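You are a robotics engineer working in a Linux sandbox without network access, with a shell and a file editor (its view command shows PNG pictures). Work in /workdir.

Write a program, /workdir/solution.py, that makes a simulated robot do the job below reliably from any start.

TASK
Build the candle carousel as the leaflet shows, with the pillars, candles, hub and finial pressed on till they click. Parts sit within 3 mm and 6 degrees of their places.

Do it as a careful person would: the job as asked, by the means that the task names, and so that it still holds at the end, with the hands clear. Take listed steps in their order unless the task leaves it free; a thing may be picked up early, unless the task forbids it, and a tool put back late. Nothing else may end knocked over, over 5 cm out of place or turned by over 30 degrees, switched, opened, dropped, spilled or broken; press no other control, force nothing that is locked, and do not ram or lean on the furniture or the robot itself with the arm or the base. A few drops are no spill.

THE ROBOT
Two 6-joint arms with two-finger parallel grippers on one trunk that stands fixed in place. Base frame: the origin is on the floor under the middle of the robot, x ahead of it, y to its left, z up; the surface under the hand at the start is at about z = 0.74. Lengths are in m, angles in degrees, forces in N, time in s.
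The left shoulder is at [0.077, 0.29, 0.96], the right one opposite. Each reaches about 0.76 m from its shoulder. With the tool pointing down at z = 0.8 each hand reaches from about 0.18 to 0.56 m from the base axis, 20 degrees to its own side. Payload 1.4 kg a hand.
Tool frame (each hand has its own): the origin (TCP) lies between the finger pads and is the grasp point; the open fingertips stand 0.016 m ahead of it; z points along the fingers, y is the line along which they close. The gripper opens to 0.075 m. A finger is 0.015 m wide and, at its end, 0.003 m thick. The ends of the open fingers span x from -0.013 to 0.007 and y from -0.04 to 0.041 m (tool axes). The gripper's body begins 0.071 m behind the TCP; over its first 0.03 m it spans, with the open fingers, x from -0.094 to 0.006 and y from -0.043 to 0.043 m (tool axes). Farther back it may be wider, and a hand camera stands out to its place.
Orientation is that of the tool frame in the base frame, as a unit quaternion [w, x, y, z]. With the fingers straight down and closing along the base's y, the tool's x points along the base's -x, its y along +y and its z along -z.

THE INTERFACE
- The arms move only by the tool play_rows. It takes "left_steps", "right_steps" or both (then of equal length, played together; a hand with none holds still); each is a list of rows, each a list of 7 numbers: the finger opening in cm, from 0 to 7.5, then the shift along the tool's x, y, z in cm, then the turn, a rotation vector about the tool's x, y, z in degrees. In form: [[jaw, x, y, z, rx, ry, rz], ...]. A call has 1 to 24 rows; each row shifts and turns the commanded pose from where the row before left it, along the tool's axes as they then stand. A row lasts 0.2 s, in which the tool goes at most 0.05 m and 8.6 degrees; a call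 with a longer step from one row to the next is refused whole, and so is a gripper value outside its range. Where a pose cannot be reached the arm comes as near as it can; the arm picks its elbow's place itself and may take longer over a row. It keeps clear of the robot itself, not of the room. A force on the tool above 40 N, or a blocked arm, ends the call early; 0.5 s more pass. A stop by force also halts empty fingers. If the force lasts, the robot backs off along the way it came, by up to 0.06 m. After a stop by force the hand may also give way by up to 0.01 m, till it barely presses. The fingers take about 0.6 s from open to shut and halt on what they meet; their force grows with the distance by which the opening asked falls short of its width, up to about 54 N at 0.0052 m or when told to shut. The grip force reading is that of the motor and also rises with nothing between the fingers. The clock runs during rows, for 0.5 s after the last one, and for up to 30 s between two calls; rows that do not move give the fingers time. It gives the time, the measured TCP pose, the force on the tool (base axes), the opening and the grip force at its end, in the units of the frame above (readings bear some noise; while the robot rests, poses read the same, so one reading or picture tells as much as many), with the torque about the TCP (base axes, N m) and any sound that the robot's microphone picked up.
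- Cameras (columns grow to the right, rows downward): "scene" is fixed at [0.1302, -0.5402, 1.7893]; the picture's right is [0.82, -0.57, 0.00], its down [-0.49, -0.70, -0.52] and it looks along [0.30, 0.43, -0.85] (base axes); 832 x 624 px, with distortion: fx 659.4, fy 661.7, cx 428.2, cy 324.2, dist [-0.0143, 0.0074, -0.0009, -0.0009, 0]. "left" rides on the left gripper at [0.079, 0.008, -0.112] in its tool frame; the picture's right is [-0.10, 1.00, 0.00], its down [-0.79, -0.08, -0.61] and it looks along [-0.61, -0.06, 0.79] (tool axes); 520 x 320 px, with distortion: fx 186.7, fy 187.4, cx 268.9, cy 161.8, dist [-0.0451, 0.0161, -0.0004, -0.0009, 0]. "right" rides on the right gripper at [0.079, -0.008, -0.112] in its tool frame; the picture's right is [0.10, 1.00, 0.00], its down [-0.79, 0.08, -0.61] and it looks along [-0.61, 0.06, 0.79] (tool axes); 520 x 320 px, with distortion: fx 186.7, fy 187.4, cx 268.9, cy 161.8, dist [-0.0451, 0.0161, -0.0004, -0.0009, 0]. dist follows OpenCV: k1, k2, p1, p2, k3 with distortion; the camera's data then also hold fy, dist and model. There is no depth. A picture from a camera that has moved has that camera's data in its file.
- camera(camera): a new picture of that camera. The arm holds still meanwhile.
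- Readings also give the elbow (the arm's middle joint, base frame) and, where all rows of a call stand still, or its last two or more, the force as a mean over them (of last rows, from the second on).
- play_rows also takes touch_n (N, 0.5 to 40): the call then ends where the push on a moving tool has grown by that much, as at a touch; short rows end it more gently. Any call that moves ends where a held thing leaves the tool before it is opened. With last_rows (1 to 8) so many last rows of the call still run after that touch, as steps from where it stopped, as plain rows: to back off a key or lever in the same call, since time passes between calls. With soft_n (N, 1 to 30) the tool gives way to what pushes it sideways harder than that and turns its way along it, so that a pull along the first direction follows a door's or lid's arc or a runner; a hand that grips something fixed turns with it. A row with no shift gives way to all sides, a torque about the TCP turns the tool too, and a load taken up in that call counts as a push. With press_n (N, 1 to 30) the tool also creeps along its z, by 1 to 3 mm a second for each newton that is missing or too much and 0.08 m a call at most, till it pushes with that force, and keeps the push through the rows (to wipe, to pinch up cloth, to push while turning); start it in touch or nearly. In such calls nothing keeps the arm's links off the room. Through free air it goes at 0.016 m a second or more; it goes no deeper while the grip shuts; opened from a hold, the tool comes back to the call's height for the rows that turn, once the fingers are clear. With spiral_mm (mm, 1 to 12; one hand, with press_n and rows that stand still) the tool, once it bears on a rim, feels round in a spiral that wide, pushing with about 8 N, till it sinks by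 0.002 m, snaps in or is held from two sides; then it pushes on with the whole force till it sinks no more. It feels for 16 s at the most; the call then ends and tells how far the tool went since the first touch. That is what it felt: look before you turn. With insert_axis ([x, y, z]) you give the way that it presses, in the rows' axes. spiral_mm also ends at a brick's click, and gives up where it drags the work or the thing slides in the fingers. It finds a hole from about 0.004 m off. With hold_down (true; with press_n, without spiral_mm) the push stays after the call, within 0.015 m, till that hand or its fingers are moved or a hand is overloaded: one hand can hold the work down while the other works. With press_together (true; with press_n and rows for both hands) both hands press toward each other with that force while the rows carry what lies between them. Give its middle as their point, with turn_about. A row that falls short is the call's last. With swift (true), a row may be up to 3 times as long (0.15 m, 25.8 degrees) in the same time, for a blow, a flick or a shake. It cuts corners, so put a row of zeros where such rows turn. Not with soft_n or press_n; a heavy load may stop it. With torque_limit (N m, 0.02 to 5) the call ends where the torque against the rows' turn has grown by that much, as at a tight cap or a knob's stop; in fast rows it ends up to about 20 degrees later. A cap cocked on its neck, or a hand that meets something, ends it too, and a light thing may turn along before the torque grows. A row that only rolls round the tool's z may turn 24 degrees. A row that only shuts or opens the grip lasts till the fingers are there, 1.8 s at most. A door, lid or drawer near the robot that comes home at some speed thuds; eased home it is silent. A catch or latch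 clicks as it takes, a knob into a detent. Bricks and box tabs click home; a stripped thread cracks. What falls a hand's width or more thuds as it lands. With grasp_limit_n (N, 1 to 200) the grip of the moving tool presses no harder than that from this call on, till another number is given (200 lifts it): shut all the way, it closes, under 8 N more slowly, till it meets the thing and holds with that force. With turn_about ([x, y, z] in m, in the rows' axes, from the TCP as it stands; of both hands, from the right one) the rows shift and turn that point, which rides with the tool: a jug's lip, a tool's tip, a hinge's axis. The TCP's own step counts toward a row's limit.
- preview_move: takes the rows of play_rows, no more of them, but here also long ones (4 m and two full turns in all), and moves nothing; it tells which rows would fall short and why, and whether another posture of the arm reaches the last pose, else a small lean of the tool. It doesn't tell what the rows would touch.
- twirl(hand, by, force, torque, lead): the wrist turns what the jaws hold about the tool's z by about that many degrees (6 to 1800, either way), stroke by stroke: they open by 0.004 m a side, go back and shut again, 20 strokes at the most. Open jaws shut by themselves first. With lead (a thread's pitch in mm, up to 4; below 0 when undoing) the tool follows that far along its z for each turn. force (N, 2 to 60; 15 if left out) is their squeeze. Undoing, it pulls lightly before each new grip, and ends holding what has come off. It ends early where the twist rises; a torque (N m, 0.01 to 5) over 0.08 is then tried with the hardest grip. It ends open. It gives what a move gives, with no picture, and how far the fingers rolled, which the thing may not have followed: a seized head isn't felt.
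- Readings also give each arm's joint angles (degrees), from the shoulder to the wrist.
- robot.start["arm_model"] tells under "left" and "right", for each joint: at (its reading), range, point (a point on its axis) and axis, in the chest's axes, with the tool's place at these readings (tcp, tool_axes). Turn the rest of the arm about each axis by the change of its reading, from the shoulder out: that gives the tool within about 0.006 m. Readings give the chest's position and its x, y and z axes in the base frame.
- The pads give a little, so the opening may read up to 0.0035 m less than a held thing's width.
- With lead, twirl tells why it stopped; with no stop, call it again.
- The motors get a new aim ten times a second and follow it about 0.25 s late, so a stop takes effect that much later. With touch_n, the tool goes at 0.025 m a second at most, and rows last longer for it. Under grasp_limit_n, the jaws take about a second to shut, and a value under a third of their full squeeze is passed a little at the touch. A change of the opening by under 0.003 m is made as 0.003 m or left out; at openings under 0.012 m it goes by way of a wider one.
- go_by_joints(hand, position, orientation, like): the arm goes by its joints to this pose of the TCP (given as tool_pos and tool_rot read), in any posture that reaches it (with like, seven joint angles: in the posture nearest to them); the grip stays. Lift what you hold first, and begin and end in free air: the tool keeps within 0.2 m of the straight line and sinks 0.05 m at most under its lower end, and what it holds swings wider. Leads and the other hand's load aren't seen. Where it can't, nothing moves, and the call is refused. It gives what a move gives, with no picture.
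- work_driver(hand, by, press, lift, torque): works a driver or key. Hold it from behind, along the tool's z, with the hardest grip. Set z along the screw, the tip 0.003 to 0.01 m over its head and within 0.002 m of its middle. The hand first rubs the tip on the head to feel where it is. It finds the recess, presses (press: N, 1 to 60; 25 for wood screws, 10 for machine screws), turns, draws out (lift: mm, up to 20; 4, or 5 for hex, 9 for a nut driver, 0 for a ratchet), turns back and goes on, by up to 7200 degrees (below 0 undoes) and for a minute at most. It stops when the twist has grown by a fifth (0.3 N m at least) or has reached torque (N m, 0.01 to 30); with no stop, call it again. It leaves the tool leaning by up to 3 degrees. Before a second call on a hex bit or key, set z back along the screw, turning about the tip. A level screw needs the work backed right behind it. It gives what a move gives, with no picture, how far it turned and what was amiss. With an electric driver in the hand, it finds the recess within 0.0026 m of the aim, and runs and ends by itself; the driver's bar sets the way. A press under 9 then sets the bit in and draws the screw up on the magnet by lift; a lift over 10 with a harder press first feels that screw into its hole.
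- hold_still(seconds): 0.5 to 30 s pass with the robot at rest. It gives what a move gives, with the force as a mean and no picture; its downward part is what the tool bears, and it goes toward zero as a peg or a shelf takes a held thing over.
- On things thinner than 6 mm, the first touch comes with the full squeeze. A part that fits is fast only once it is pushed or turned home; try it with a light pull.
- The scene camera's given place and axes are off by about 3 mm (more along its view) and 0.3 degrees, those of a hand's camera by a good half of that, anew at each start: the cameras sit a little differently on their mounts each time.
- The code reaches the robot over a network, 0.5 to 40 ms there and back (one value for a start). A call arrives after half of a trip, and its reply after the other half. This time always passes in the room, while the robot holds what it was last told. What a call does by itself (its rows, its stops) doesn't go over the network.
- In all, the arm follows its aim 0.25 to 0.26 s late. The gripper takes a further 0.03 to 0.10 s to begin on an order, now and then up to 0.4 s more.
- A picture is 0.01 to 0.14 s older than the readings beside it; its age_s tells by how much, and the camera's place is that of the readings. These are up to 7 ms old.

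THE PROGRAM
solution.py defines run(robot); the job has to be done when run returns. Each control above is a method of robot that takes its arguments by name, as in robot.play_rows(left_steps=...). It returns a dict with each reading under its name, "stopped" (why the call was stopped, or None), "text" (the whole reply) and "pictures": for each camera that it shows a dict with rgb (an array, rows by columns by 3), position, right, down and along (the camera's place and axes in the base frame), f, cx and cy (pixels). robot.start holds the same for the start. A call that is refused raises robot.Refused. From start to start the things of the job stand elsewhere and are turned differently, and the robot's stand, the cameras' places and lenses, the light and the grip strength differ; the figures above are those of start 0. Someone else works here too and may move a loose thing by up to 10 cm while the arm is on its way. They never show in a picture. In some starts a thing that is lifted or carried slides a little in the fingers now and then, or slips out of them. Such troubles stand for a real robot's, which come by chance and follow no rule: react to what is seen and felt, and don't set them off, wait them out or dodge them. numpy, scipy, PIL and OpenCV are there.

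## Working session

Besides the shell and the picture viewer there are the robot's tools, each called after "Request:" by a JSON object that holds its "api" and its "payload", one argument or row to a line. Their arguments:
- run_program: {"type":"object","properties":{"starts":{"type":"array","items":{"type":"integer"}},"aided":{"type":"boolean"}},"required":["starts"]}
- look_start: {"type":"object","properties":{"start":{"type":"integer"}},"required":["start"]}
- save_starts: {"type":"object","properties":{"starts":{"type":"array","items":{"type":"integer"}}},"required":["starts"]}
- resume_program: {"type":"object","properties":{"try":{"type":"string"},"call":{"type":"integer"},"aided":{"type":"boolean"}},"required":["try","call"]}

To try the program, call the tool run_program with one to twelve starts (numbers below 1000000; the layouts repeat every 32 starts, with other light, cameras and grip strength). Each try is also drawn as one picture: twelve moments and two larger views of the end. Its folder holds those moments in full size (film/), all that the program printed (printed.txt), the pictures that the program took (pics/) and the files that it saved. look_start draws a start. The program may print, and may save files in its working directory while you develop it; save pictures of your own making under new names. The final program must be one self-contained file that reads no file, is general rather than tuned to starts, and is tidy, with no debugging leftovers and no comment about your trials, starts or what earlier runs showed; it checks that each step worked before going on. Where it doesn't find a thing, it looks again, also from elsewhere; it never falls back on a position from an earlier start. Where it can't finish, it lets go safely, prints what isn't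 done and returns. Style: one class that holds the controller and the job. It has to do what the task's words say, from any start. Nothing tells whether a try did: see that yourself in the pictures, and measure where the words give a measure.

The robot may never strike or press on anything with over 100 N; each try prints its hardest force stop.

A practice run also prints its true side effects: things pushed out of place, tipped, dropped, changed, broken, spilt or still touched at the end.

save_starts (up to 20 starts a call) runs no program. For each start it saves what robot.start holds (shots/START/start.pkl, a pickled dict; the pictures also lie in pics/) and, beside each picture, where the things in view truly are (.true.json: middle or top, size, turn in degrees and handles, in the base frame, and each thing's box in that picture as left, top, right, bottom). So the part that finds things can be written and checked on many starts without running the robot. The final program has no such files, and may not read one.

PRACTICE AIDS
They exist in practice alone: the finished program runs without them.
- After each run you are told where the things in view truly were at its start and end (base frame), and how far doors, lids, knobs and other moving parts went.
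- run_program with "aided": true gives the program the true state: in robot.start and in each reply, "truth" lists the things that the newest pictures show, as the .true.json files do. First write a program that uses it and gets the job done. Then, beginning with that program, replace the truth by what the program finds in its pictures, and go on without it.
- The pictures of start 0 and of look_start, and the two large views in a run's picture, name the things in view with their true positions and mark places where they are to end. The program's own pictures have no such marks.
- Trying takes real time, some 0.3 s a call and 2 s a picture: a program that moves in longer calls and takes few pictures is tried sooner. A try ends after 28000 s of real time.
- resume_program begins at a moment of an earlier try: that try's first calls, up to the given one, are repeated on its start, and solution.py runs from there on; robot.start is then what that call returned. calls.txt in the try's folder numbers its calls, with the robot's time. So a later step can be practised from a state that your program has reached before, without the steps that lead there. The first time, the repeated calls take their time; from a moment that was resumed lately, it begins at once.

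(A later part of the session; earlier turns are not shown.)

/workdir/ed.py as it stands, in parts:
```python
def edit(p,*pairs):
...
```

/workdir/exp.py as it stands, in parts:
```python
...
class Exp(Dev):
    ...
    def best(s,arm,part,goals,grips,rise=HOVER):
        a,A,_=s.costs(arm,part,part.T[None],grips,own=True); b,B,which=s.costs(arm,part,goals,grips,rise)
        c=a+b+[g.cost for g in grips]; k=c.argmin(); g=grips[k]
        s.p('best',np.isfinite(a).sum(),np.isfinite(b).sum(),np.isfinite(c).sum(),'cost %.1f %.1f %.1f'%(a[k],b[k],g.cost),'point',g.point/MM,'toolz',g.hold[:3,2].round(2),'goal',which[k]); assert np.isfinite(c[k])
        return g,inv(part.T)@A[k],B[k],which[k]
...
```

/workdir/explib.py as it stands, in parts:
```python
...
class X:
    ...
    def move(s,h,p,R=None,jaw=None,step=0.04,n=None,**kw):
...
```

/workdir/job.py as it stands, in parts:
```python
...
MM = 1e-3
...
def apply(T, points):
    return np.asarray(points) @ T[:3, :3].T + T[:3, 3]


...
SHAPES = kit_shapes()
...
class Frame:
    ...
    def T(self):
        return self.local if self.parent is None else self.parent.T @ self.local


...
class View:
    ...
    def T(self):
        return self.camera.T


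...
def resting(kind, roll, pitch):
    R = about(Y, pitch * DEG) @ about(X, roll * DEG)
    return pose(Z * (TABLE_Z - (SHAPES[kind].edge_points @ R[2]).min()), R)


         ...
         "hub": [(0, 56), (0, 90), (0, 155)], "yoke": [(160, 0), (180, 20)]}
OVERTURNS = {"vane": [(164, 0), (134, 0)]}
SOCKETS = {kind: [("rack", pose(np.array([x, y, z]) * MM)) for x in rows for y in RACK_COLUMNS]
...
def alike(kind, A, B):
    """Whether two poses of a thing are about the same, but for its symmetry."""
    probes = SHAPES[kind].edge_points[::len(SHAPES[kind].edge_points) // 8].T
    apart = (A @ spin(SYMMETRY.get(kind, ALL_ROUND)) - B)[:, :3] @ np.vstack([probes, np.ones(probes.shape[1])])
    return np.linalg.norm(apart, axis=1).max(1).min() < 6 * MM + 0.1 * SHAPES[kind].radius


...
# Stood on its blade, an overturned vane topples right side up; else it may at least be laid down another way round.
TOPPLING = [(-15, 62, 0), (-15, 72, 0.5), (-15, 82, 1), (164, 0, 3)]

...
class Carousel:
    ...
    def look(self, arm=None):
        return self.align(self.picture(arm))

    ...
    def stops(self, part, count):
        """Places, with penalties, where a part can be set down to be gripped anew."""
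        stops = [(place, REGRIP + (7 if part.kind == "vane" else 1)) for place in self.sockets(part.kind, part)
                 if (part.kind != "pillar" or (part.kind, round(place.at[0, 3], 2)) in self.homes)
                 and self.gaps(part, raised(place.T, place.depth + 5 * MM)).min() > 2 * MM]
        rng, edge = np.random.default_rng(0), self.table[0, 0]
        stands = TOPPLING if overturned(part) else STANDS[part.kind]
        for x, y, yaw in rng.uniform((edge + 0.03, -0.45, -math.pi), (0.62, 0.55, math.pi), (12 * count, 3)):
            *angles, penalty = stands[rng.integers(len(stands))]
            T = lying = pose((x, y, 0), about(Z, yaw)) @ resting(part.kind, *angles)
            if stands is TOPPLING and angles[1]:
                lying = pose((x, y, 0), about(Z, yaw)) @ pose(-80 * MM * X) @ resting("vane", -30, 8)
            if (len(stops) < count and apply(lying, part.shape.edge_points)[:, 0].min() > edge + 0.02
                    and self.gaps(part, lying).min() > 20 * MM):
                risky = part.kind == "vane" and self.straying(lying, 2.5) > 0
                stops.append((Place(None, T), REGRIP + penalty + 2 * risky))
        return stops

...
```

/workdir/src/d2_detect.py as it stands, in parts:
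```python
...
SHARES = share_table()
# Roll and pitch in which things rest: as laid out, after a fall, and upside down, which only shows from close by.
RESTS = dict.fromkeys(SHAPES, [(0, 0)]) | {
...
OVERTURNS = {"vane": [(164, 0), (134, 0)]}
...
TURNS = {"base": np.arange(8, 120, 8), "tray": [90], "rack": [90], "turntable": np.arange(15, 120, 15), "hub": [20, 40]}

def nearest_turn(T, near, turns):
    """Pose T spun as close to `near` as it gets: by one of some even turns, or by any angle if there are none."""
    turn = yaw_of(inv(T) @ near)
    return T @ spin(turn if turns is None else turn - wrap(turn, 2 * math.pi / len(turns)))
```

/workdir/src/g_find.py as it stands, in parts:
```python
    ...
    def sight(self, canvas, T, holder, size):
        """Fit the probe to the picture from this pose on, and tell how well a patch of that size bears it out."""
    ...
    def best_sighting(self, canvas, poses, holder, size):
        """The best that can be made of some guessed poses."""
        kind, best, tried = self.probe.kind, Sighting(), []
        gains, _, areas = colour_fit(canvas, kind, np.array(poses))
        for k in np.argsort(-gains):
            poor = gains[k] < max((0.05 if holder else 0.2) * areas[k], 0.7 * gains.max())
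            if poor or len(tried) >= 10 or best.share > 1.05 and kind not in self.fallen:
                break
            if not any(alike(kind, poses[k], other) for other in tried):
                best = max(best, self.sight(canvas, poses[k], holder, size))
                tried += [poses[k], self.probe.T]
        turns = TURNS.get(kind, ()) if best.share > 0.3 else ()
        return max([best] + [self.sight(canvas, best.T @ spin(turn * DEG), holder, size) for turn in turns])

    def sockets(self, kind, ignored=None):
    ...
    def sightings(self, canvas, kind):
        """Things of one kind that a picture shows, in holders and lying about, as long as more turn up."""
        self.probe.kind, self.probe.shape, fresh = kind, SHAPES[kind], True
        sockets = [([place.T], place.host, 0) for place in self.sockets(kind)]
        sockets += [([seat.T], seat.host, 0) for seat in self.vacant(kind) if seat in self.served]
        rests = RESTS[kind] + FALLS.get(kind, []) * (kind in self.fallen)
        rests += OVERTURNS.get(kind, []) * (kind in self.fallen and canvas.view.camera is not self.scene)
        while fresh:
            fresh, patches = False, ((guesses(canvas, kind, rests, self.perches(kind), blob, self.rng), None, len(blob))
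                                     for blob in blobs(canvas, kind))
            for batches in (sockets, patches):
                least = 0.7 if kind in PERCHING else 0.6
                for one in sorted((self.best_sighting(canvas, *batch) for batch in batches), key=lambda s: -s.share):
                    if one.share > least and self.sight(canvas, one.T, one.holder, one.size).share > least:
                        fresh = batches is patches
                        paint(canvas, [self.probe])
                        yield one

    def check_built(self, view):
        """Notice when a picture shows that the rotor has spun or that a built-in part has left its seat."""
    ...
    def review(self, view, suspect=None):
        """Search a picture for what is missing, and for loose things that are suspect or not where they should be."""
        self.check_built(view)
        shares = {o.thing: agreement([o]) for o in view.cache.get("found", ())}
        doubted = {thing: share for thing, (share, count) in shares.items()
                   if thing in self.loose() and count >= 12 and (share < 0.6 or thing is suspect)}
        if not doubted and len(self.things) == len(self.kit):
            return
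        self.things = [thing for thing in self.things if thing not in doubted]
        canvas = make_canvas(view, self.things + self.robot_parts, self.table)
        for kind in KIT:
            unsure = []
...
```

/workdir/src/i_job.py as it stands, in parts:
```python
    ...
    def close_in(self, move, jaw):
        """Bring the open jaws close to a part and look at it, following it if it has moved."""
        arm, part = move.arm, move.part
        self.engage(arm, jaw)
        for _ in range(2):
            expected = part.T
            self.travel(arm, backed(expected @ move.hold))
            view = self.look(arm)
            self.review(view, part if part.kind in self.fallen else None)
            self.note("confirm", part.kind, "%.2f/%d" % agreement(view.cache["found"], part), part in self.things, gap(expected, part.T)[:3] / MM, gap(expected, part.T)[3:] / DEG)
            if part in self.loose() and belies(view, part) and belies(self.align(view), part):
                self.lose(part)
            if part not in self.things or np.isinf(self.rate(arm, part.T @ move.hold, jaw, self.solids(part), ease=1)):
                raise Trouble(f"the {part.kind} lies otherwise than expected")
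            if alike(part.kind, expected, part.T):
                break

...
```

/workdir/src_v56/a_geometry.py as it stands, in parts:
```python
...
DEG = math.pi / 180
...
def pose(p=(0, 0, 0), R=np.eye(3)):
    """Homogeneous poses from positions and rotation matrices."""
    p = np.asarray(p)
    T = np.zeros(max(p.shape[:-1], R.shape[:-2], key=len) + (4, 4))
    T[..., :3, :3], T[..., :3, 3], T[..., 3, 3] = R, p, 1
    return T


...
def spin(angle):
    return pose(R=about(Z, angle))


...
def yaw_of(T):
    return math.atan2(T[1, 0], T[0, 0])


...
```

```bash
cd /workdir && export OMP_NUM_THREADS=1 && python3 - <<'E'
from ed import edit
edit('d2_detect.py',('OVERTURNS = {"vane": [(164, 0), (134, 0)]}','OVERTURNS = {"vane": [(150, 3)]}'))
edit('e2_grips.py',('(-15, 82, 1), (164, 0, 3)]','(-15, 82, 1), (150, 3, 3)]'))
edit('h_plan.py',('if stands is TOPPLING and angles[1]:','if stands is TOPPLING and angles[1] > 45:'))
E
python3 build.py; python3 - <<'E'
from job import *
A=resting('vane',-30,8);B=resting('vane',150,3)
c=SHAPES['vane'].centre
print(c/MM,SHAPES['vane'].radius)
B[:2,3]+=(apply(A,c)-apply(B,c))[:2]
print(alike('vane',A,B))
probes = SHAPES['vane'].edge_points[::len(SHAPES['vane'].edge_points) // 8]
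print(probes/MM)
print(np.linalg.norm(apply(A,probes)-apply(B,probes),axis=1)/MM)
E
cat exp_flip.py; ls runs | tail -20
```

```text
[52.05        0.          2.64953516] 0.06249630665483249
False
[[ -2.475       -3.3          0.        ]
 [ -3.3          3.3         -0.75      ]
 [  5.31290323   4.9         10.7       ]
 [ 24.93870968   4.9          0.        ]
 [ 52.33        10.91606528  12.72615366]
 [108.04       -15.50348304  -2.52717968]
 [ 48.19         9.98401447  10.34051301]
 [108.6        -11.0541273   -1.8058638 ]
 [103.          19.3123665   16.65      ]]
[ 8.58291292  6.34473761 20.17687253 10.45240548 29.40422348 32.03001759
 25.07373636 23.81193086 47.4626858 ]
import sys; sys.path.insert(0,'/workdir')
import os
os.environ['OMP_NUM_THREADS']=os.environ['OPENBLAS_NUM_THREADS']='1'
from dev import *
import dev,job,traceback
dev.STOPAT=()
class Exp(Dev):
    def refresh(s,vane):
        s.empty_hands(); s.pause(2); s.review(s.look())
        if vane not in s.things: s.search('vane',10)
        s.note('NOW',vane in s.things,vane.T[:3,3]/MM,'z',vane.T[:3,2].round(2).tolist())
    def build(s):
        while not s.surveyed:
            try: s.step()
            except Trouble as t: s.note('TROUBLE',t)
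        s.checkpoint('x')
        real,top=job.overturned,job.TOPPLING
        for k in range(4):
            try:
                job.overturned=lambda p:p.kind=='vane'; job.TOPPLING=[(165,p,p/15) for p in (62,72,82)]+[(-30,8,12)]
                vane=max((v for v in s.loose('vane') if v.parent is None and v.T[2,3]<0.757),key=lambda v:v.T[0,0]+s.rng.normal(0,0.3)); s.note('FLIP UP',k,vane.T[:3,3]/MM,vane.T[:3,0],len(s.pinches(vane))); m=s.plan_pinch(vane,s.solids(vane))
                if m.part is None: s.note('noplan'); continue
                s.carry(m)
            except Trouble as t: s.note('TROUBLE',t)
            finally: job.overturned,job.TOPPLING=real,top
            for j in range(5):
                try:
                    s.refresh(vane); was=overturned(vane); m=s.plan_pinch(vane,s.solids(vane))
                    if m.part is None: s.note('noplan'); continue
                    if was: s.note('FLIP BACK'); s.carry(m)
                    else:
                        s.close_in(m,WIDE); s.note('close: upright',vane.T[:3,2].round(2).tolist())
                        if not overturned(vane): break
                except Trouble as t: s.note('TROUBLE',t); s.setbacks+=1; s.troubles=0
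            s.setbacks=0
def run(robot):
    s=Exp(robot); s.verbose=False; job.print=lambda *a:None
    try: s.run()
    except Exception: s.p(traceback.format_exc()); print(traceback.format_exc()[-400:])
055_start80
055_start89
056_start100
056_start101
056_start102
056_start103
056_start104
056_start105
056_start106
056_start107
056_start108
056_start109
057_start101
057_start102
057_start104
057_start105
058_start2
059_start2
060_start2
061_start2
```

```bash
cd /workdir && export OMP_NUM_THREADS=1 && python3 - <<'E'
from ed import edit
edit('d2_detect.py',
('''# Roll and pitch in which things rest: as laid out, after a fall, and upside down, which only shows from close by.''',
 '''# Roll and pitch in which things rest: as laid out, and after a fall.'''),
('OVERTURNS = {"vane": [(150, 3)]}\n',''),
('''def nearest_turn(T, near, turns):''','''def turned_over(T):
    """The pose of a vane on the table that lies in the same place, but the other way up."""
    other = spin(yaw_of(T)) @ resting("vane", *((150, 3) if T[2, 2] > 0 else (-30, 8)))
    return pose((apply(T, SHAPES["vane"].centre) - apply(other, SHAPES["vane"].centre)) * (1, 1, 0)) @ other


def nearest_turn(T, near, turns):'''))
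edit('g_find.py',
('''        rests += OVERTURNS.get(kind, []) * (kind in self.fallen and canvas.view.camera is not self.scene)
''',''),
('''        turns = TURNS.get(kind, ()) if best.share > 0.3 else ()
        return max([best] + [self.sight(canvas, best.T @ spin(turn * DEG), holder, size) for turn in turns])
''','''        if best.share < 0.3:
            return best
        rivals = [best.T @ spin(turn * DEG) for turn in TURNS.get(kind, ())]
        if kind == "vane" and kind in self.fallen and holder is None and canvas.view.camera is not self.scene:
            rivals.append(turned_over(best.T))
        return max([best] + [self.sight(canvas, rival, holder, size) for rival in rivals])
'''))
E
grep -n "def yaw_of" -A4 src/a_geometry.py; sed -n 236,253p src/g_find.py; sed -n 1,30p src/h_plan.py; sed -n 256,268p src/i_job.py; cat sol_dev.py; sed -n 80,140p dev.py
```

```text
104:def yaw_of(T):
105-    return math.atan2(T[1, 0], T[0, 0])
106-
107-
108-def tilt_of(T):
                self.search(kind, 6 if kind != "base" else 20)
        self.setbacks = 0

    def search(self, kind, views):
        """Look for the missing things of a kind near where they were last, and from elsewhere."""
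        for count in range(views):
            missing = [thing for thing in self.kit if thing.kind == kind and thing not in self.things]
            if not missing:
                return
            point = np.r_[self.rng.uniform(self.table[0] + 0.05, np.minimum(self.table[1], 0.8) - 0.08), TABLE_Z]
            if missing[0].T[2, 3] > 0 and count % 3 != 2 and count < 9:
                point[:2] = missing[0].T[:2, 3] + self.rng.normal(0, 0.015 * count, 2)
            arm = self.arms[int(point[1] < self.rng.uniform(-0.1, 0.15))]
            self.note("SEARCH", kind, point / MM, arm.name)
            try:
                self.engage(arm, WIDE)
                self.travel(arm, self.vantage(arm, point, *((0.25, 0.86) if kind in PERCHING else (0.36, 0.97))))
                self.review(self.look(arm))
    # ------------------------------------------------------------ choosing grips and places

    def rate(self, arm, tools, jaw, solids, place=None, own=(), ease=0, rise=HOVER):
        """The cost of each tool pose (for a part at some place), come to from above or behind; infinite if impossible.

        Setbacks narrow the margins, and so does `ease`, for a pose that was rated before and has only changed a little.
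        """
        ease += min(self.setbacks, 4) / 6
        least_slack, least_room = max(2 - 2 * ease, -0.5) * DEG, (0.5 - 1.5 * ease) * MM
        rise += place.depth + ROD_OVER_PEGS * (place in self.seats["yoke"]) if place else 0
        fussiness = (place.depth > 0) + place.clicks if place else 0
        costs, flat = np.full(tools.shape[:-2], np.inf), tools.reshape(-1, 4, 4)
        lowest = (flat[:, 2, :3] @ HAND_BALLS[:, :3].T + flat[:, 2, 3:] - HAND_BALLS[:, 3]).min(1)
        chosen = np.flatnonzero((lowest > TABLE_Z) & (joints_for(arm, flat)[1] > -4 * DEG))
        if len(chosen):
            both = np.stack([flat[chosen], backed(flat[chosen]), raised(flat[chosen], rise)])
            slack = joints_for(arm, reading_for(arm, both))[1].min(0)
            chosen, both, slack = chosen[slack > least_slack], both[:, slack > least_slack], slack[slack > least_slack]
        if len(chosen):
            q, balls = joints_for(arm, both)[0], hand_balls(jaw)
            centres, radii = body_balls(arm, q[0], balls)
            room, roofed = clearance(centres, radii, solids + list(own), 0.5), np.zeros(len(chosen))
            for postures in q[1:]:
                clear = room > least_room
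                room[clear] = np.minimum(room[clear], clearance(*body_balls(arm, postures[clear], balls), solids, 0.5))
            for shutting in (jaw - JAW_PLAY / 2, jaw - JAW_PLAY) if jaw >= JAW_PLAY else ():
                clear = room > least_room
                fingers = body_balls(arm, q[0, clear], finger_pair(shutting))
                room[clear] = np.minimum(room[clear], clearance(*fingers, solids, 0.5))
            for back in (10 * MM, 22 * MM):
            expected = mouths[0].T
            self.travel(arm, self.carrying(arm, raised(expected, 25 * MM), near))
            self.loosen(arm.load, IN_HAND)
            steady = self.check_load(arm, self.picture(arm))
            self.review(self.look())
            if steady and self.stays(mouths[0], expected, 8 * MM):
                break
        clicked = False
        if place.host is None:
            self.glide(arm, self.carrying(arm, raised(place.T, 4 * MM), near), 0.006)
            self.play(arm, line(arm.command, self.bear(arm, self.carrying(arm, place.T, near), 1), 0.003))
        else:
            for mouth in mouths:
import sys; sys.path.insert(0,'/workdir')
import os
os.environ['OMP_NUM_THREADS']=os.environ['OPENBLAS_NUM_THREADS']='1'
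from dev import *
import traceback
RESUME={}
def run(robot):
    ck=RESUME.get(int(os.getcwd().split('start')[-1]))
    if ck: s=Dev.restore(robot,'/workdir/runs/'+ck); s.patience=40
    else: s=Dev(robot)
    s.verbose=False; import job; job.print=lambda *a: None if a[0]=='Setback:' else print(*a)
    try: s.run()
    except Halt as h: print('HALT',h)
    except Exception: s.p(traceback.format_exc()); print(traceback.format_exc()[-300:])
    print('real %.0fs robot %.0fs clicks %d'%(time.time()-s.t0,s.t,s.snaps-s.pops))
                for j in ((0,5) if a.name=='left' else (4,)):
                    k=a.hand.rows[j]; s.state[k]*=-1; s.covariance[k]*=-1; s.covariance[:,k]*=-1
                a.hand.basis=error_basis(a,a.joints)
        return s
    verbose=True
    def __init__(s,robot):
        s.f=open('log.txt','w'); s.n=0; s.t0=time.time(); s.t=0; os.makedirs('looks',exist_ok=True)
        super().__init__(Counted(robot))
    def note(s,*a):
        if a[0]=='STEP':
            s.f.write('\n'); s.checkpoint('c%d'%s.robot.calls); s.tried=[]
        s.p('  ',*a)
        s.troubles=getattr(s,'troubles',0)+(a[0] in('TROUBLE','REPRESS'))
        if s.troubles>MAXTROUBLE or time.time()-s.t0>MAXREAL or a[0]=='STEP' and a[1] in STOPAT or os.path.exists('/workdir/STOP'): raise Halt(a)
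    def p(s,*a): print(f'[{s.t:.0f}]',*a,file=s.f,flush=True)
    def play(s,arm,targets,**o):
        try: ok=super().play(arm,targets,**o); r=s.robot.last
        except Trouble:
            r=s.robot.last; s.p('HELD UP',r['stopped'],extra(r),arm.hand.T[:3,3]/MM,r[arm.name+'_ft_force']); raise
        s.t=r['t']; s.last=r
        pickle.dump((arm.name,arm.foot,arm.command,arm.hand.anchor,arm.hand.T,r[arm.name+'_ft_force'],r[arm.name+'_ft_torque'],r['t'],bool(o)),open('plays.pkl','ab'))
        if s.verbose or extra(r): s.p(' play',arm.name[0],len(targets),o or '','at',arm.hand.T[:3,3]/MM,'w',round(arm.opening/MM,1),extra(r)[:200])
        return ok
    def rate(s,arm,tools,jaw,solids,place=None,own=(),ease=0,rise=HOVER):
        c=super().rate(arm,tools,jaw,solids,place,own,ease,rise)
        if tools.ndim==2 and ease>=1 and np.isinf(c):
            both=np.stack([tools,backed(tools),raised(tools,rise)]); q=joints_for(arm,both)[0]; ce,ra=body_balls(arm,q,hand_balls(jaw))
            s.p('WHY lowest %.1f'%(((tools[2,:3]@HAND_BALLS[:,:3].T+tools[2,3]-HAND_BALLS[:,3]).min()-TABLE_Z)/MM),'slack',joints_for(arm,both)[1]/DEG,joints_for(arm,reading_for(arm,both))[1]/DEG,'table',clearance(ce,ra,[],0.5)/MM,[(np.round(T[:3,3],3).tolist(),(clearance(ce,ra,[(sh,T)],0.5)/MM).round(1).tolist()) for sh,T in solids if (clearance(ce,ra,[(sh,T)],0.5)<np.minimum(clearance(ce,ra,[],0.5)-1e-4,3*MM)).any()],tools[:3,3]/MM,tools[:3,2].round(2).tolist(),tools[:3,1].round(2).tolist())
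        return c
    def picture(s,arm=None):
        v=super().picture(arm); s.n+=1; v.cache['n']=s.n; return v
    def snap(s,v,tag=''):
        th=s.things+s.robot_parts
        pickle.dump(dict(image=np.clip(v.image,0,255).astype(np.uint8),K=v.K,dist=v.dist,T=v.T,tag=tag,things=[(t.kind,t.T) for t in th],hands=[a.hand.T for a in s.arms]),open(f'looks/{v.cache["n"]:03d}.pkl','wb'))
    def align(s,v):
        arm=next((a for a in s.arms if a.camera is v.camera),None); before=arm.hand.T if arm else s.scene.T; t=time.time()
        super().align(v); f=v.cache['found']
        s.p('LOOK',v.cache['n'],arm.name if arm else 'scene','moved',mm(gap(before,arm.hand.T if arm else s.scene.T)),'%.2fs'%(time.time()-t),' '.join('%s %.2f/%d'%(o.thing.kind[:4],*agreement([o])) for o in f if len(o.points)>15 and (agreement([o])[0]<.55 or arm and o.thing is arm.load)))
        s.snap(v); return v
def load_look(path):
    d=pickle.load(open(path,'rb')); v=View(d['image'].astype(np.float32),d['K'],d['dist'],Frame(d['T'])); th=[];k=0
    for kind,T in d['things']:
        sh=FINGER_SHAPES[k%2] if kind=='finger' else PALM_SHAPE if kind=='palm' else SHAPES[kind]; k+=kind=='finger'
        th.append(Frame(T,None,kind,sh))
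    return v,th,d
```

```bash
cd /workdir && export OMP_NUM_THREADS=1 && python3 - <<'E'
from ed import edit
edit('g_find.py',
('''        """Search a picture for what is missing, and for loose things that are suspect or not where they should be."""
        self.check_built(view)
''','''        """Search a picture for what is missing or not where it should be, and for a suspect that may have fallen."""
        self.check_built(view)
        suspect = suspect if suspect and suspect.kind in self.fallen else None
'''))
edit('i_job.py',
('self.review(view, part if part.kind in self.fallen else None)','self.review(view, part)'),
('''        self.review(self.look(arm))
        vane = next(''','''        self.review(self.look(arm), move.part)
        vane = next('''))
E
python3 build.py && cat > sol_mix.py <<'E'
import os,sys; sys.path.insert(0,'/workdir')
def run(robot):
    n=int(os.getcwd().split('start')[-1])
    if n==2:
        import exp_flip; exp_flip.run(robot)
    else:
        import sol_dev,dev
        dev.STOPAT=('tree',) if n in (73,41) else ()
        sol_dev.run(robot)
E
cp sol_mix.py solution.py; ls STOP 2>/dev/null; python3 t_mock.py 3 2>&1 | tail -5
```

```text
Not done: 1 x turntable not built in, 3 x tree not built in, 3 x pillar not built in, 3 x candle not built in, 1 x yoke not built in, 1 x hub not built in, 6 x vane not built in, 1 x finial not built in
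3 2 8.2
```

Request:
{"api": "run_program", "payload": {
  "starts": [2,101,105,73,41,203,206,210,215,219],
  "aided": true
}}

```text
start 2: the program ran to its end; ended at 535 s after 176 calls; force stops 0; side effects: none; picture: runs/062_start2/film.png
truly, at the start (base frame, m): carousel base middle [0.484, 0.085, 0.756], turned -93.0 degrees; turntable middle [0.371, -0.399, 0.83], turned 169.0 degrees; fir tree middle [0.481, -0.083, 0.771], turned -109.0 degrees; fir tree middle [0.296, -0.286, 0.771], turned 3.0 degrees; fir tree middle [0.267, -0.195, 0.771], turned 130.0 degrees; three-armed yoke middle [0.623, -0.345, 0.752], turned -58.0 degrees; vane middle [0.365, 0.554, 0.747], turned -17.0 degrees; vane middle [0.371, 0.385, 0.767], turned -3.0 degrees; vane middle [0.367, 0.31, 0.767], turned -3.0 degrees; vane middle [0.598, 0.54, 0.747], turned 75.0 degrees; vane middle [0.601, 0.296, 0.747], turned -146.0 degrees; vane middle [0.59, 0.387, 0.747], turned -134.0 degrees; pillar middle [0.423, -0.078, 0.825], turned -90.0 degrees; candle middle [0.368, -0.078, 0.783], turned -90.0 degrees; pillar middle [0.423, -0.13, 0.825], turned -90.0 degrees; candle middle [0.368, -0.13, 0.783], turned -90.0 degrees
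truly, at the end (base frame, m): carousel base middle [0.484, 0.085, 0.756], turned -93.0 degrees; turntable middle [0.371, -0.399, 0.83], turned 169.0 degrees; fir tree middle [0.481, -0.083, 0.771], turned -108.0 degrees; fir tree middle [0.296, -0.286, 0.771], turned 3.0 degrees; fir tree middle [0.267, -0.195, 0.771], turned 130.0 degrees; three-armed yoke middle [0.623, -0.345, 0.752], turned -58.0 degrees; vane middle [0.335, 0.195, 0.749], turned 45.0 degrees; vane middle [0.371, 0.385, 0.767], turned -3.0 degrees; vane middle [0.367, 0.31, 0.767], turned -3.0 degrees; vane middle [0.565, 0.509, 0.747], turned 69.0 degrees; vane middle [0.579, 0.32, 0.747], turned -121.0 degrees; vane middle [0.59, 0.387, 0.747], turned -134.0 degrees; pillar middle [0.423, -0.078, 0.825], turned -90.0 degrees; candle middle [0.368, -0.078, 0.783], turned -90.0 degrees; pillar middle [0.423, -0.13, 0.825], turned -90.0 degrees; candle middle [0.368, -0.13, 0.783], turned -90.0 degrees

start 101: the program ran to its end; ended at 1313 s after 837 calls; force stops 0; side effects: none; picture: runs/062_start101/film.png
truly, at the start (base frame, m): carousel base middle [0.455, -0.012, 0.756], turned -86.0 degrees; turntable middle [0.364, -0.455, 0.83], turned -136.0 degrees; fir tree middle [0.227, 0.08, 0.771], turned 156.0 degrees; fir tree middle [0.432, -0.332, 0.771], turned 83.0 degrees; fir tree middle [0.448, -0.412, 0.771], turned -9.0 degrees; three-armed yoke middle [0.575, -0.266, 0.752], turned 85.0 degrees; vane middle [0.35, 0.402, 0.751], turned 79.0 degrees; vane middle [0.248, 0.428, 0.754], turned -80.0 degrees; vane middle [0.34, 0.215, 0.767], turned 0.0 degrees; vane middle [0.593, 0.361, 0.747], turned -86.0 degrees; vane middle [0.49, 0.29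, 0.767], turned 0.0 degrees; vane middle [0.54, 0.179, 0.747], turned 6.0 degrees; pillar middle [0.352, -0.186, 0.825], turned -91.0 degrees; candle middle [0.297, -0.185, 0.783], turned -91.0 degrees; pillar middle [0.351, -0.238, 0.825], turned -91.0 degrees; candle middle [0.296, -0.237, 0.783], turned -91.0 degrees
truly, at the end (base frame, m): carousel base middle [0.455, -0.012, 0.756], turned -86.0 degrees; turntable middle [0.454, -0.012, 0.844], turned -46.0 degrees; fir tree middle [0.43, -0.036, 0.801], turned 4.0 degrees; fir tree middle [0.487, -0.021, 0.801], turned 49.0 degrees; fir tree middle [0.446, 0.021, 0.802], turned -121.0 degrees; three-armed yoke middle [0.447, -0.029, 0.901], turned 154.0 degrees; vane middle [0.442, -0.082, 0.962], turned -101.0 degrees; vane middle [0.521, 0.011, 0.962], turned 19.0 degrees; vane middle [0.401, 0.034, 0.962], turned 140.0 degrees; vane middle [0.508, -0.058, 0.962], turned -40.0 degrees; vane middle [0.388, -0.036, 0.962], turned -161.0 degrees; vane middle [0.468, 0.057, 0.962], turned 79.0 degrees; pillar middle [0.422, -0.078, 0.823], turned -52.0 degrees; candle middle [0.498, 0.075, 0.797], turned -77.0 degrees; pillar middle [0.528, -0.008, 0.823], turned -178.0 degrees; candle middle [0.357, -0.018, 0.797], turned -28.0 degrees
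All parts are built in.
real 1441s robot 1313s clicks 8

start 105: the program ran to its end; ended at 1261 s after 847 calls; force stops 0; side effects: none; picture: runs/062_start105/film.png
truly, at the start (base frame, m): carousel base middle [0.514, 0.035, 0.756], turned -95.0 degrees; turntable middle [0.413, -0.467, 0.838], turned -63.0 degrees; fir tree middle [0.568, -0.164, 0.771], turned 24.0 degrees; fir tree middle [0.304, -0.32, 0.751], turned 176.0 degrees; fir tree middle [0.614, -0.175, 0.771], turned -170.0 degrees; three-armed yoke middle [0.629, -0.374, 0.752], turned -6.0 degrees; vane middle [0.451, 0.411, 0.767], turned -3.0 degrees; vane middle [0.447, 0.336, 0.767], turned -3.0 degrees; vane middle [0.351, 0.272, 0.747], turned 107.0 degrees; vane middle [0.647, 0.469, 0.747], turned 14.0 degrees; vane middle [0.484, 0.544, 0.747], turned -63.0 degrees; vane middle [0.656, 0.246, 0.747], turned -159.0 degrees; pillar middle [0.457, -0.153, 0.825], turned -98.0 degrees; candle middle [0.403, -0.146, 0.783], turned -98.0 degrees; pillar middle [0.451, -0.205, 0.825], turned -98.0 degrees; candle middle [0.396, -0.198, 0.783], turned -98.0 degrees
truly, at the end (base frame, m): carousel base middle [0.514, 0.035, 0.756], turned -95.0 degrees; turntable middle [0.514, 0.036, 0.844], turned -166.0 degrees; fir tree middle [0.505, 0.068, 0.801], turned -110.0 degrees; fir tree middle [0.489, 0.012, 0.801], turned 148.0 degrees; three-armed yoke middle [0.505, 0.052, 0.901], turned 25.0 degrees; vane middle [0.544, 0.1, 0.962], turned 64.0 degrees; vane middle [0.584, 0.041, 0.962], turned 4.0 degrees; vane middle [0.442, 0.03, 0.961], turned -176.0 degrees; vane middle [0.799, 0.499, 0.747], turned -165.0 degrees; vane middle [0.482, -0.028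, 0.962], turned -116.0 degrees; vane middle [0.473, 0.094, 0.961], turned 124.0 degrees; pillar middle [0.586, 0.029, 0.823], turned -132.0 degrees; candle middle [0.555, -0.054, 0.797], turned -72.0 degrees; candle middle [0.57, 0.115, 0.797], turned -118.0 degrees; pillar middle [0.471, -0.025, 0.823], turned -62.0 degrees; candle middle [0.416, 0.044, 0.797], turned -92.0 degrees
Not done: 1 x vane not built in, 1 x finial not built in
real 1497s robot 1261s clicks 7

start 73: the program ran to its end; ended at 194 s after 86 calls; force stops 0; side effects: none; picture: runs/062_start73/film.png
truly, at the start (base frame, m): carousel base middle [0.514, 0.035, 0.756], turned -95.0 degrees; turntable middle [0.413, -0.467, 0.838], turned -63.0 degrees; fir tree middle [0.568, -0.164, 0.771], turned 24.0 degrees; fir tree middle [0.304, -0.32, 0.751], turned 176.0 degrees; fir tree middle [0.614, -0.175, 0.771], turned -170.0 degrees; three-armed yoke middle [0.629, -0.374, 0.752], turned -6.0 degrees; vane middle [0.451, 0.411, 0.767], turned -3.0 degrees; vane middle [0.448, 0.336, 0.767], turned -3.0 degrees; vane middle [0.355, 0.273, 0.747], turned 110.0 degrees; vane middle [0.648, 0.465, 0.747], turned 17.0 degrees; vane middle [0.484, 0.543, 0.747], turned -63.0 degrees; vane middle [0.655, 0.249, 0.747], turned -157.0 degrees; pillar middle [0.457, -0.153, 0.825], turned -98.0 degrees; candle middle [0.403, -0.146, 0.783], turned -98.0 degrees; pillar middle [0.45, -0.205, 0.825], turned -98.0 degrees; candle middle [0.396, -0.198, 0.783], turned -98.0 degrees
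truly, at the end (base frame, m): carousel base middle [0.514, 0.035, 0.756], turned -95.0 degrees; turntable middle [0.513, 0.035, 0.844], turned 20.0 degrees; fir tree middle [0.568, -0.164, 0.771], turned 24.0 degrees; fir tree middle [0.304, -0.32, 0.751], turned 176.0 degrees; fir tree middle [0.614, -0.175, 0.771], turned -170.0 degrees; three-armed yoke middle [0.629, -0.374, 0.752], turned -6.0 degrees; vane middle [0.451, 0.411, 0.767], turned -3.0 degrees; vane middle [0.448, 0.336, 0.767], turned -3.0 degrees; vane middle [0.357, 0.274, 0.747], turned 112.0 degrees; vane middle [0.701, 0.531, 0.747], turned -33.0 degrees; vane middle [0.484, 0.543, 0.747], turned -63.0 degrees; vane middle [0.581, 0.3, 0.747], turned -86.0 degrees; pillar middle [0.457, -0.153, 0.825], turned -98.0 degrees; candle middle [0.403, -0.146, 0.783], turned -98.0 degrees; pillar middle [0.45, -0.205, 0.825], turned -98.0 degrees; candle middle [0.396, -0.198, 0.783], turned -98.0 degrees
HALT ('STEP', 'tree')
real 248s robot 194s clicks 0

start 41: the program ran to its end; ended at 150 s after 77 calls; force stops 0; side effects: none; picture: runs/062_start41/film.png
truly, at the start (base frame, m): carousel base middle [0.514, 0.035, 0.756], turned -95.0 degrees; turntable middle [0.413, -0.467, 0.838], turned -63.0 degrees; fir tree middle [0.568, -0.164, 0.771], turned 24.0 degrees; fir tree middle [0.304, -0.32, 0.751], turned 176.0 degrees; fir tree middle [0.614, -0.175, 0.771], turned -170.0 degrees; three-armed yoke middle [0.629, -0.374, 0.752], turned -6.0 degrees; vane middle [0.451, 0.411, 0.767], turned -3.0 degrees; vane middle [0.448, 0.336, 0.767], turned -3.0 degrees; vane middle [0.352, 0.272, 0.747], turned 108.0 degrees; vane middle [0.648, 0.468, 0.747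], turned 14.0 degrees; vane middle [0.484, 0.543, 0.747], turned -63.0 degrees; vane middle [0.656, 0.246, 0.747], turned -159.0 degrees; pillar middle [0.457, -0.153, 0.825], turned -98.0 degrees; candle middle [0.403, -0.146, 0.783], turned -98.0 degrees; pillar middle [0.45, -0.205, 0.825], turned -98.0 degrees; candle middle [0.396, -0.198, 0.783], turned -98.0 degrees
truly, at the end (base frame, m): carousel base middle [0.514, 0.035, 0.756], turned -95.0 degrees; turntable middle [0.514, 0.035, 0.844], turned -145.0 degrees; fir tree middle [0.568, -0.164, 0.771], turned 24.0 degrees; fir tree middle [0.304, -0.32, 0.751], turned 176.0 degrees; fir tree middle [0.614, -0.175, 0.771], turned -170.0 degrees; three-armed yoke middle [0.629, -0.374, 0.752], turned -6.0 degrees; vane middle [0.451, 0.411, 0.767], turned -3.0 degrees; vane middle [0.448, 0.336, 0.767], turned -3.0 degrees; vane middle [0.357, 0.274, 0.747], turned 112.0 degrees; vane middle [0.736, 0.427, 0.747], turned 59.0 degrees; vane middle [0.484, 0.543, 0.747], turned -63.0 degrees; vane middle [0.581, 0.3, 0.747], turned -86.0 degrees; pillar middle [0.457, -0.153, 0.825], turned -98.0 degrees; candle middle [0.403, -0.146, 0.783], turned -98.0 degrees; pillar middle [0.45, -0.205, 0.825], turned -98.0 degrees; candle middle [0.396, -0.198, 0.783], turned -98.0 degrees
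HALT ('STEP', 'tree')
real 209s robot 150s clicks 0

start 203: the program ran to its end; ended at 2259 s after 1536 calls; force stops 1, the hardest at 40 N; side effects: none; picture: runs/062_start203/film.png
truly, at the start (base frame, m): carousel base middle [0.452, -0.009, 0.756], turned -92.0 degrees; turntable middle [0.304, -0.522, 0.83], turned -47.0 degrees; fir tree middle [0.518, -0.167, 0.771], turned 15.0 degrees; fir tree middle [0.266, -0.02, 0.771], turned -155.0 degrees; fir tree middle [0.429, -0.208, 0.771], turned -52.0 degrees; three-armed yoke middle [0.51, -0.384, 0.752], turned 82.0 degrees; vane middle [0.286, 0.484, 0.747], turned -152.0 degrees; vane middle [0.201, 0.336, 0.744], turned 54.0 degrees; vane middle [0.36, 0.222, 0.761], turned 171.0 degrees; vane middle [0.623, 0.313, 0.747], turned -146.0 degrees; vane middle [0.472, 0.366, 0.754], turned 100.0 degrees; vane middle [0.569, 0.17, 0.747], turned 6.0 degrees; pillar middle [0.347, -0.184, 0.825], turned -88.0 degrees; candle middle [0.292, -0.186, 0.783], turned -88.0 degrees; pillar middle [0.348, -0.236, 0.825], turned -88.0 degrees; candle middle [0.293, -0.238, 0.783], turned -88.0 degrees
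truly, at the end (base frame, m): carousel base middle [0.453, -0.009, 0.756], turned -92.0 degrees; turntable middle [0.453, -0.009, 0.844], turned 110.0 degrees; fir tree middle [0.428, 0.013, 0.801], turned -77.0 degrees; fir tree middle [0.486, 0.003, 0.801], turned -175.0 degrees; fir tree middle [0.447, -0.042, 0.801], turned -105.0 degrees; three-armed yoke middle [0.444, -0.024, 0.901], turned 148.0 degrees; vane middle [0.39, 0.022, 0.962], turned 154.0 degrees; vane middle [0.517, -0.04, 0.962], turned -26.0 degrees; vane middle [0.512, 0.031, 0.962], turned 34.0 degrees; vane middle [0.395, -0.049, 0.962], turned -146.0 degrees; vane middle [0.448, 0.062, 0.962], turned 94.0 degrees; vane middle [0.459, -0.08, 0.962], turned -86.0 degrees; pillar middle [0.526, -0.012, 0.823], turned 36.0 degrees; candle middle [0.506, 0.074, 0.797], turned -94.0 degrees; pillar middle [0.419, 0.056, 0.823], turned -81.0 degrees; candle middle [0.499, -0.096, 0.797], turned -85.0 degrees
Not done: 1 x finial not built in
real 2166s robot 2259s clicks 7

start 206: the program ran to its end; ended at 1391 s after 1039 calls; force stops 0; side effects: none; picture: runs/062_start206/film.png
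truly, at the start (base frame, m): carousel base middle [0.44, 0.01, 0.756], turned -97.0 degrees; turntable middle [0.263, -0.421, 0.83], turned -94.0 degrees; fir tree middle [0.58, -0.206, 0.771], turned 12.0 degrees; fir tree middle [0.521, -0.218, 0.771], turned -1.0 degrees; fir tree middle [0.448, -0.452, 0.771], turned -40.0 degrees; three-armed yoke middle [0.624, -0.359, 0.752], turned -126.0 degrees; vane middle [0.387, 0.406, 0.751], turned 97.0 degrees; vane middle [0.376, 0.244, 0.762], turned 93.0 degrees; vane middle [0.569, 0.472, 0.747], turned 44.0 degrees; vane middle [0.716, 0.386, 0.747], turned 155.0 degrees; vane middle [0.556, 0.279, 0.767], turned -1.0 degrees; vane middle [0.555, 0.204, 0.767], turned -1.0 degrees; pillar middle [0.457, -0.195, 0.825], turned -107.0 degrees; candle middle [0.404, -0.179, 0.783], turned -107.0 degrees; pillar middle [0.442, -0.245, 0.825], turned -107.0 degrees; candle middle [0.389, -0.229, 0.783], turned -107.0 degrees
truly, at the end (base frame, m): carousel base middle [0.439, 0.01, 0.756], turned -97.0 degrees; turntable middle [0.439, 0.01, 0.844], turned -12.0 degrees; fir tree middle [0.414, 0.033, 0.801], turned -85.0 degrees; fir tree middle [0.432, -0.023, 0.802], turned 40.0 degrees; fir tree middle [0.471, 0.021, 0.801], turned 17.0 degrees; three-armed yoke middle [0.458, 0.008, 0.901], turned -97.0 degrees; vane middle [0.369, 0.019, 0.962], turned 173.0 degrees; vane middle [0.396, -0.046, 0.962], turned -127.0 degrees; vane middle [0.482, 0.066, 0.962], turned 53.0 degrees; vane middle [0.412, 0.076, 0.961], turned 113.0 degrees; vane middle [0.51, 0.001, 0.962], turned -7.0 degrees; vane middle [0.466, -0.055, 0.962], turned -67.0 degrees; pillar middle [0.512, 0.001, 0.823], turned -14.0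 degrees; candle middle [0.499, 0.088, 0.797], turned -120.0 degrees; pillar middle [0.395, -0.048, 0.823], turned -70.0 degrees; candle middle [0.342, 0.023, 0.797], turned -69.0 degrees
All parts are built in.
real 1589s robot 1391s clicks 8

start 210: the program ran to its end; ended at 1219 s after 854 calls; force stops 0; side effects: none; picture: runs/062_start210/film.png
truly, at the start (base frame, m): carousel base middle [0.472, 0.011, 0.756], turned -91.0 degrees; turntable middle [0.364, -0.433, 0.844], turned -110.0 degrees; fir tree middle [0.277, -0.045, 0.771], turned 74.0 degrees; fir tree middle [0.257, -0.308, 0.771], turned -110.0 degrees; fir tree middle [0.621, -0.18, 0.771], turned -124.0 degrees; three-armed yoke middle [0.577, -0.365, 0.752], turned 172.0 degrees; vane middle [0.257, 0.236, 0.747], turned -97.0 degrees; vane middle [0.415, 0.472, 0.751], turned 90.0 degrees; vane middle [0.375, 0.238, 0.767], turned 0.0 degrees; vane middle [0.574, 0.375, 0.747], turned -61.0 degrees; vane middle [0.395, 0.34, 0.755], turned -69.0 degrees; vane middle [0.609, 0.197, 0.747], turned 170.0 degrees; pillar middle [0.408, -0.188, 0.825], turned -92.0 degrees; candle middle [0.353, -0.186, 0.783], turned -92.0 degrees; pillar middle [0.406, -0.24, 0.825], turned -92.0 degrees; candle middle [0.351, -0.238, 0.783], turned -92.0 degrees
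truly, at the end (base frame, m): carousel base middle [0.472, 0.011, 0.756], turned -91.0 degrees; turntable middle [0.472, 0.011, 0.844], turned 127.0 degrees; fir tree middle [0.476, -0.022, 0.802], turned 53.0 degrees; fir tree middle [0.499, 0.032, 0.801], turned -160.0 degrees; fir tree middle [0.44, 0.024, 0.801], turned 165.0 degrees; three-armed yoke middle [0.49, 0.012, 0.901], turned -91.0 degrees; vane middle [0.403, 0.027, 0.962], turned 168.0 degrees; vane middle [0.494, -0.056, 0.962], turned -72.0 degrees; vane middle [0.541, -0.003, 0.962], turned -12.0 degrees; vane middle [0.52, 0.064, 0.962], turned 48.0 degrees; vane middle [0.424, -0.041, 0.962], turned -132.0 degrees; vane middle [0.451, 0.079, 0.962], turned 108.0 degrees; pillar middle [0.435, -0.051, 0.823], turned -73.0 degrees; candle middle [0.374, 0.013, 0.797], turned -28.0 degrees; pillar middle [0.545, 0.01, 0.823], turned -13.0 degrees; candle middle [0.523, 0.095, 0.797], turned -82.0 degrees
All parts are built in.
real 1323s robot 1219s clicks 8

start 215: the program ran to its end; ended at 1377 s after 898 calls; force stops 0; side effects: none; picture: runs/062_start215/film.png
truly, at the start (base frame, m): carousel base middle [0.413, 0.067, 0.756], turned -93.0 degrees; turntable middle [0.556, -0.153, 0.838], turned -72.0 degrees; fir tree middle [0.323, -0.407, 0.771], turned -3.0 degrees; fir tree middle [0.207, -0.153, 0.771], turned 159.0 degrees; fir tree middle [0.437, -0.125, 0.771], turned 71.0 degrees; three-armed yoke middle [0.591, -0.35, 0.752], turned -103.0 degrees; vane middle [0.264, 0.442, 0.747], turned 37.0 degrees; vane middle [0.246, 0.265, 0.747], turned 96.0 degrees; vane middle [0.334, 0.253, 0.767], turned -1.0 degrees; vane middle [0.585,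 0.484, 0.747], turned -111.0 degrees; vane middle [0.555, 0.275, 0.747], turned -41.0 degrees; vane middle [0.582, 0.044, 0.747], turned -97.0 degrees; pillar middle [0.396, -0.117, 0.825], turned -85.0 degrees; candle middle [0.342, -0.121, 0.783], turned -85.0 degrees; pillar middle [0.401, -0.168, 0.825], turned -85.0 degrees; candle middle [0.346, -0.173, 0.783], turned -85.0 degrees
truly, at the end (base frame, m): carousel base middle [0.414, 0.066, 0.756], turned -93.0 degrees; turntable middle [0.414, 0.066, 0.844], turned 55.0 degrees; fir tree middle [0.442, 0.047, 0.801], turned 123.0 degrees; fir tree middle [0.383, 0.052, 0.801], turned -85.0 degrees; fir tree middle [0.417, 0.1, 0.801], turned 145.0 degrees; three-armed yoke middle [0.433, 0.065, 0.901], turned -93.0 degrees; vane middle [0.359, 0.111, 0.962], turned 140.0 degrees; vane middle [0.468, 0.021, 0.962], turned -40.0 degrees; vane middle [0.48, 0.091, 0.962], turned 20.0 degrees; vane middle [0.402, -0.004, 0.962], turned -100.0 degrees; vane middle [0.426, 0.136, 0.962], turned 80.0 degrees; vane middle [0.347, 0.042, 0.962], turned -160.0 degrees; pillar middle [0.375, 0.005, 0.823], turned -43.0 degrees; candle middle [0.459, -0.021, 0.797], turned -60.0 degrees; pillar middle [0.487, 0.063, 0.823], turned 2.0 degrees; candle middle [0.316, 0.071, 0.797], turned -19.0 degrees
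All parts are built in.
real 1546s robot 1377s clicks 8

start 219: the program ran to its end; ended at 1493 s after 941 calls; force stops 0; side effects: none; picture: runs/062_start219/film.png
truly, at the start (base frame, m): carousel base middle [0.437, 0.013, 0.756], turned -85.0 degrees; turntable middle [0.219, -0.403, 0.83], turned -27.0 degrees; fir tree middle [0.264, 0.047, 0.771], turned 109.0 degrees; fir tree middle [0.218, 0.008, 0.771], turned -33.0 degrees; fir tree middle [0.226, -0.23, 0.771], turned -49.0 degrees; three-armed yoke middle [0.536, -0.278, 0.752], turned -31.0 degrees; vane middle [0.348, 0.349, 0.767], turned -1.0 degrees; vane middle [0.346, 0.274, 0.767], turned -1.0 degrees; vane middle [0.344, 0.199, 0.767], turned -1.0 degrees; vane middle [0.605, 0.233, 0.747], turned 41.0 degrees; vane middle [0.219, 0.313, 0.747], turned 114.0 degrees; vane middle [0.459, 0.495, 0.747], turned -174.0 degrees; pillar middle [0.373, -0.178, 0.825], turned -90.0 degrees; candle middle [0.318, -0.178, 0.783], turned -90.0 degrees; pillar middle [0.373, -0.23, 0.825], turned -90.0 degrees; candle middle [0.318, -0.23, 0.783], turned -90.0 degrees
truly, at the end (base frame, m): carousel base middle [0.438, 0.013, 0.756], turned -85.0 degrees; turntable middle [0.437, 0.013, 0.844], turned -22.0 degrees; fir tree middle [0.424, -0.018, 0.801], turned 76.0 degrees; fir tree middle [0.416, 0.04, 0.802], turned 67.0 degrees; fir tree middle [0.471, 0.018, 0.801], turned -125.0 degrees; three-armed yoke middle [0.426, 0.029, 0.901], turned 35.0 degrees; vane middle [0.428, -0.057, 0.962], turned -98.0 degrees; vane middle [0.372, -0.014, 0.962], turned -158.0 degrees; vane middle [0.381, 0.056, 0.962], turned 142.0 degrees; vane middle [0.493,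 -0.03, 0.962], turned -38.0 degrees; vane middle [0.503, 0.04, 0.962], turned 22.0 degrees; vane middle [0.447, 0.083, 0.962], turned 82.0 degrees; pillar middle [0.51, 0.02, 0.823], turned -115.0 degrees; candle middle [0.494, -0.067, 0.797], turned -74.0 degrees; pillar middle [0.395, 0.073, 0.823], turned -75.0 degrees; candle middle [0.478, 0.102, 0.797], turned -84.0 degrees
All parts are built in.
real 1680s robot 1493s clicks 8
```

```bash
cd /workdir; cat lg.sh; ./lg.sh 62.203 'TROUBLE|MOVE|REPRESS|HELD|heard' 0 200 170 | tail -90
```

```text
#!/bin/bash
# lg.sh RUN[.START] pattern [from] [count] [width]
r=${1%%.*}; s='*'; [[ $1 == *.* ]] && s=${1##*.}
f=$(ls -d /workdir/runs/$(printf %03d $r)_start$s | head -1)/log.txt
grep -n -E "$2" $f | sed 's/  */ /g; s/\[ /[/g' | tail -n +${3:-1} | head -${4:-60} | cut -c1-${5:-170}
81:[112] MOVE turntable right cost 0.7 from [309.2 -480.4 741. ] to base [453.8 -9.2 744.3] grip [0. 0. 100.] [-0.5 0. -0.9] [0. 1. 0.]
106:[155] MOVE tree right cost 0.9 from [518.9 -166.6 740.2] to turntable [420.5 -16.8 768.6] grip [0. 0. 37.] [0.8 0. -0.6] [0. 1. 0.]
139:[196] MOVE tree right cost 1.4 from [430.5 -208.5 739.2] to turntable [477.3 -33.7 768.9] grip [0. 0. 37.] [-0.6 0. -0.8] [0. 1. 0.]
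168:[247] MOVE tree left cost 1.4 from [266.8 -20.9 739.5] to turntable [461.8 23.4 769.8] grip [0. 0. 37.] [0.8 0. -0.6] [0. 1. 0.]
190:[294] MOVE pillar right cost 1.3 from [348.3 -184.8 749.4] to base [527. -11.5 746.8] grip [0. 0. 85.] [0.6 0. -0.8] [0. 1. 0.]
207:[348] play r 22 {'firm': True} at [526.1 -13.5 831. ] w 15.7 heard: snap
220:[351] MOVE pillar left cost 0.6 from [350.1 -236.5 749.7] to base [419.7 55.2 747.4] grip [0. 0. 85.] [0.8 0. -0.6] [0. 1. 0.]
239:[410] play l 22 {'firm': True} at [418.4 56.3 834.4] w 15.7 heard: snap
248:[413] MOVE pillar right cost 0.6 from [352.1 -288.9 749.5] to base [415.2 -71.3 747.3] grip [0. 0. 85.] [0.6 0. -0.8] [0. 1. 0.]
263:[459] play r 18 {'firm': True} at [413.3 -72.4 832.8] w 15.7 heard: snap
273:[461] MOVE candle left cost 0.6 from [294. -187. 746.1] to base [506.2 74.4 759.5] grip [0. 0. 45.] [0.6 0. -0.8] [0. 1. 0.]
336:[666] TROUBLE the candle would not go in
377:[764] play l 21 {'firm': True} at [505.2 78.5 807. ] w 12.6 heard: snap
388:[766] MOVE candle right cost 0.7 from [296.1 -239.4 746.1] to base [500.2 -96.6 759.6] grip [0. 0. 45.] [0.5 0. -0.9] [0. 1. 0.]
405:[815] play r 21 {'firm': True} at [498.3 -98.2 806.5] w 12.6 heard: snap
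416:[817] MOVE candle right cost 0.6 from [297.7 -291. 746. ] to base [356.3 -5.6 760.2] grip [0. 0. 45.] [0.3 0. -0.9] [0. 1. 0.]
431:[866] play r 21 {'firm': True} at [357.3 -8.3 806.2] w 12.6 heard: snap
441:[868] MOVE yoke right cost 4.5 from [530.1 -386.8 739.5] to base [455. -9.4 888.1] grip [0. 0. 19.] [0.6 0.2 -0.8] [-0.3 1. 0. ]
457:[906] play r 1 at [449.1 -13.9 918.1] w 25.8 heard: pop
458:[907] play r 1 at [449.4 -14.1 915.2] w 25.8 heard: snap, pop
461:[908] play r 1 {'firm': True} at [450.2 -14. 914. ] w 39.8 heard: snap
469:[909] MOVE hub right cost 0.6 from [271.2 100. 740.1] to turntable [454.7 -9.5 930.9] grip [0. 0. 20.] [0.6 0. -0.8] [0. 1. 0.]
487:[947] play r 23 {'firm': True} at [449. -11.3 954.7] w 54.6 heard: snap
497:[950] MOVE vane left cost 1.5 from [481.2 314.4 752. ] to hub [438.1 -0.5 960. ] grip [24. 0. 5.4] [-0.5 0. -0.9] [-0. -1. 0.]
524:[987] MOVE vane left cost 1.7 from [412.3 213. 759.9] to hub [452.9 9.3 960. ] grip [24. 0. 5.4] [-0.6 0. -0.8] [-0. -1. 0.]
558:[1046] MOVE vane left cost 2.8 from [412.9 439. 751.6] to hub [437.7 -1.9 960.2] grip [24. 0. 5.4] [-0.5 0.2 -0.8] askew turns [-0. -1. -0.3]
597:[1116] MOVE vane left cost 3.2 from [665.6 343. 751.3] to hub [437.6 -4.2 960. ] grip [24. 0. 5.4] [-0.6 0.2 -0.7] askew turns [-0. -1. -0.3]
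668:[1304] TROUBLE the vane would not go in
706:[1378] MOVE vane left cost 3.1 from [695.9 55.1 752.2] to hub [440.5 0.9 960. ] grip [24. 0. 5.4] [-0.6 0.2 -0.7] askew turns [-0. -1. -0.3]
763:[1498] MOVE vane left cost 9.9 from [172.9 292.3 751.1] to table [593.8 234.1 752.3] grip [22. 0. 5.4] [-0.1 0.7 -0.7] askew turns 0.026 [0.4 0.7 0.6]
773:[1517] TROUBLE no clear way for the left arm
807:[1596] MOVE vane left cost 3.0 from [419.4 526.7 752.5] to hub [471. -19.3 960.3] grip [24. 0. 5.4] [0.6 0.2 -0.7] askew turns [0. 1. 0.3]
836:[1640] MOVE finial left cost 10.4 from [231.1 188.4 748. ] to table [283.8 522.6 747.8] grip [0. 0. 20.] [-1. 0. 0.2] [0. 1. 0.]
871:[1713] MOVE finial left cost 4.9 from [591.4 380. 747.4] to hub [455.3 -9.9 960. ] grip [0. 0. 20.] [-0.6 0. -0.8] [0. 1. 0.]
```

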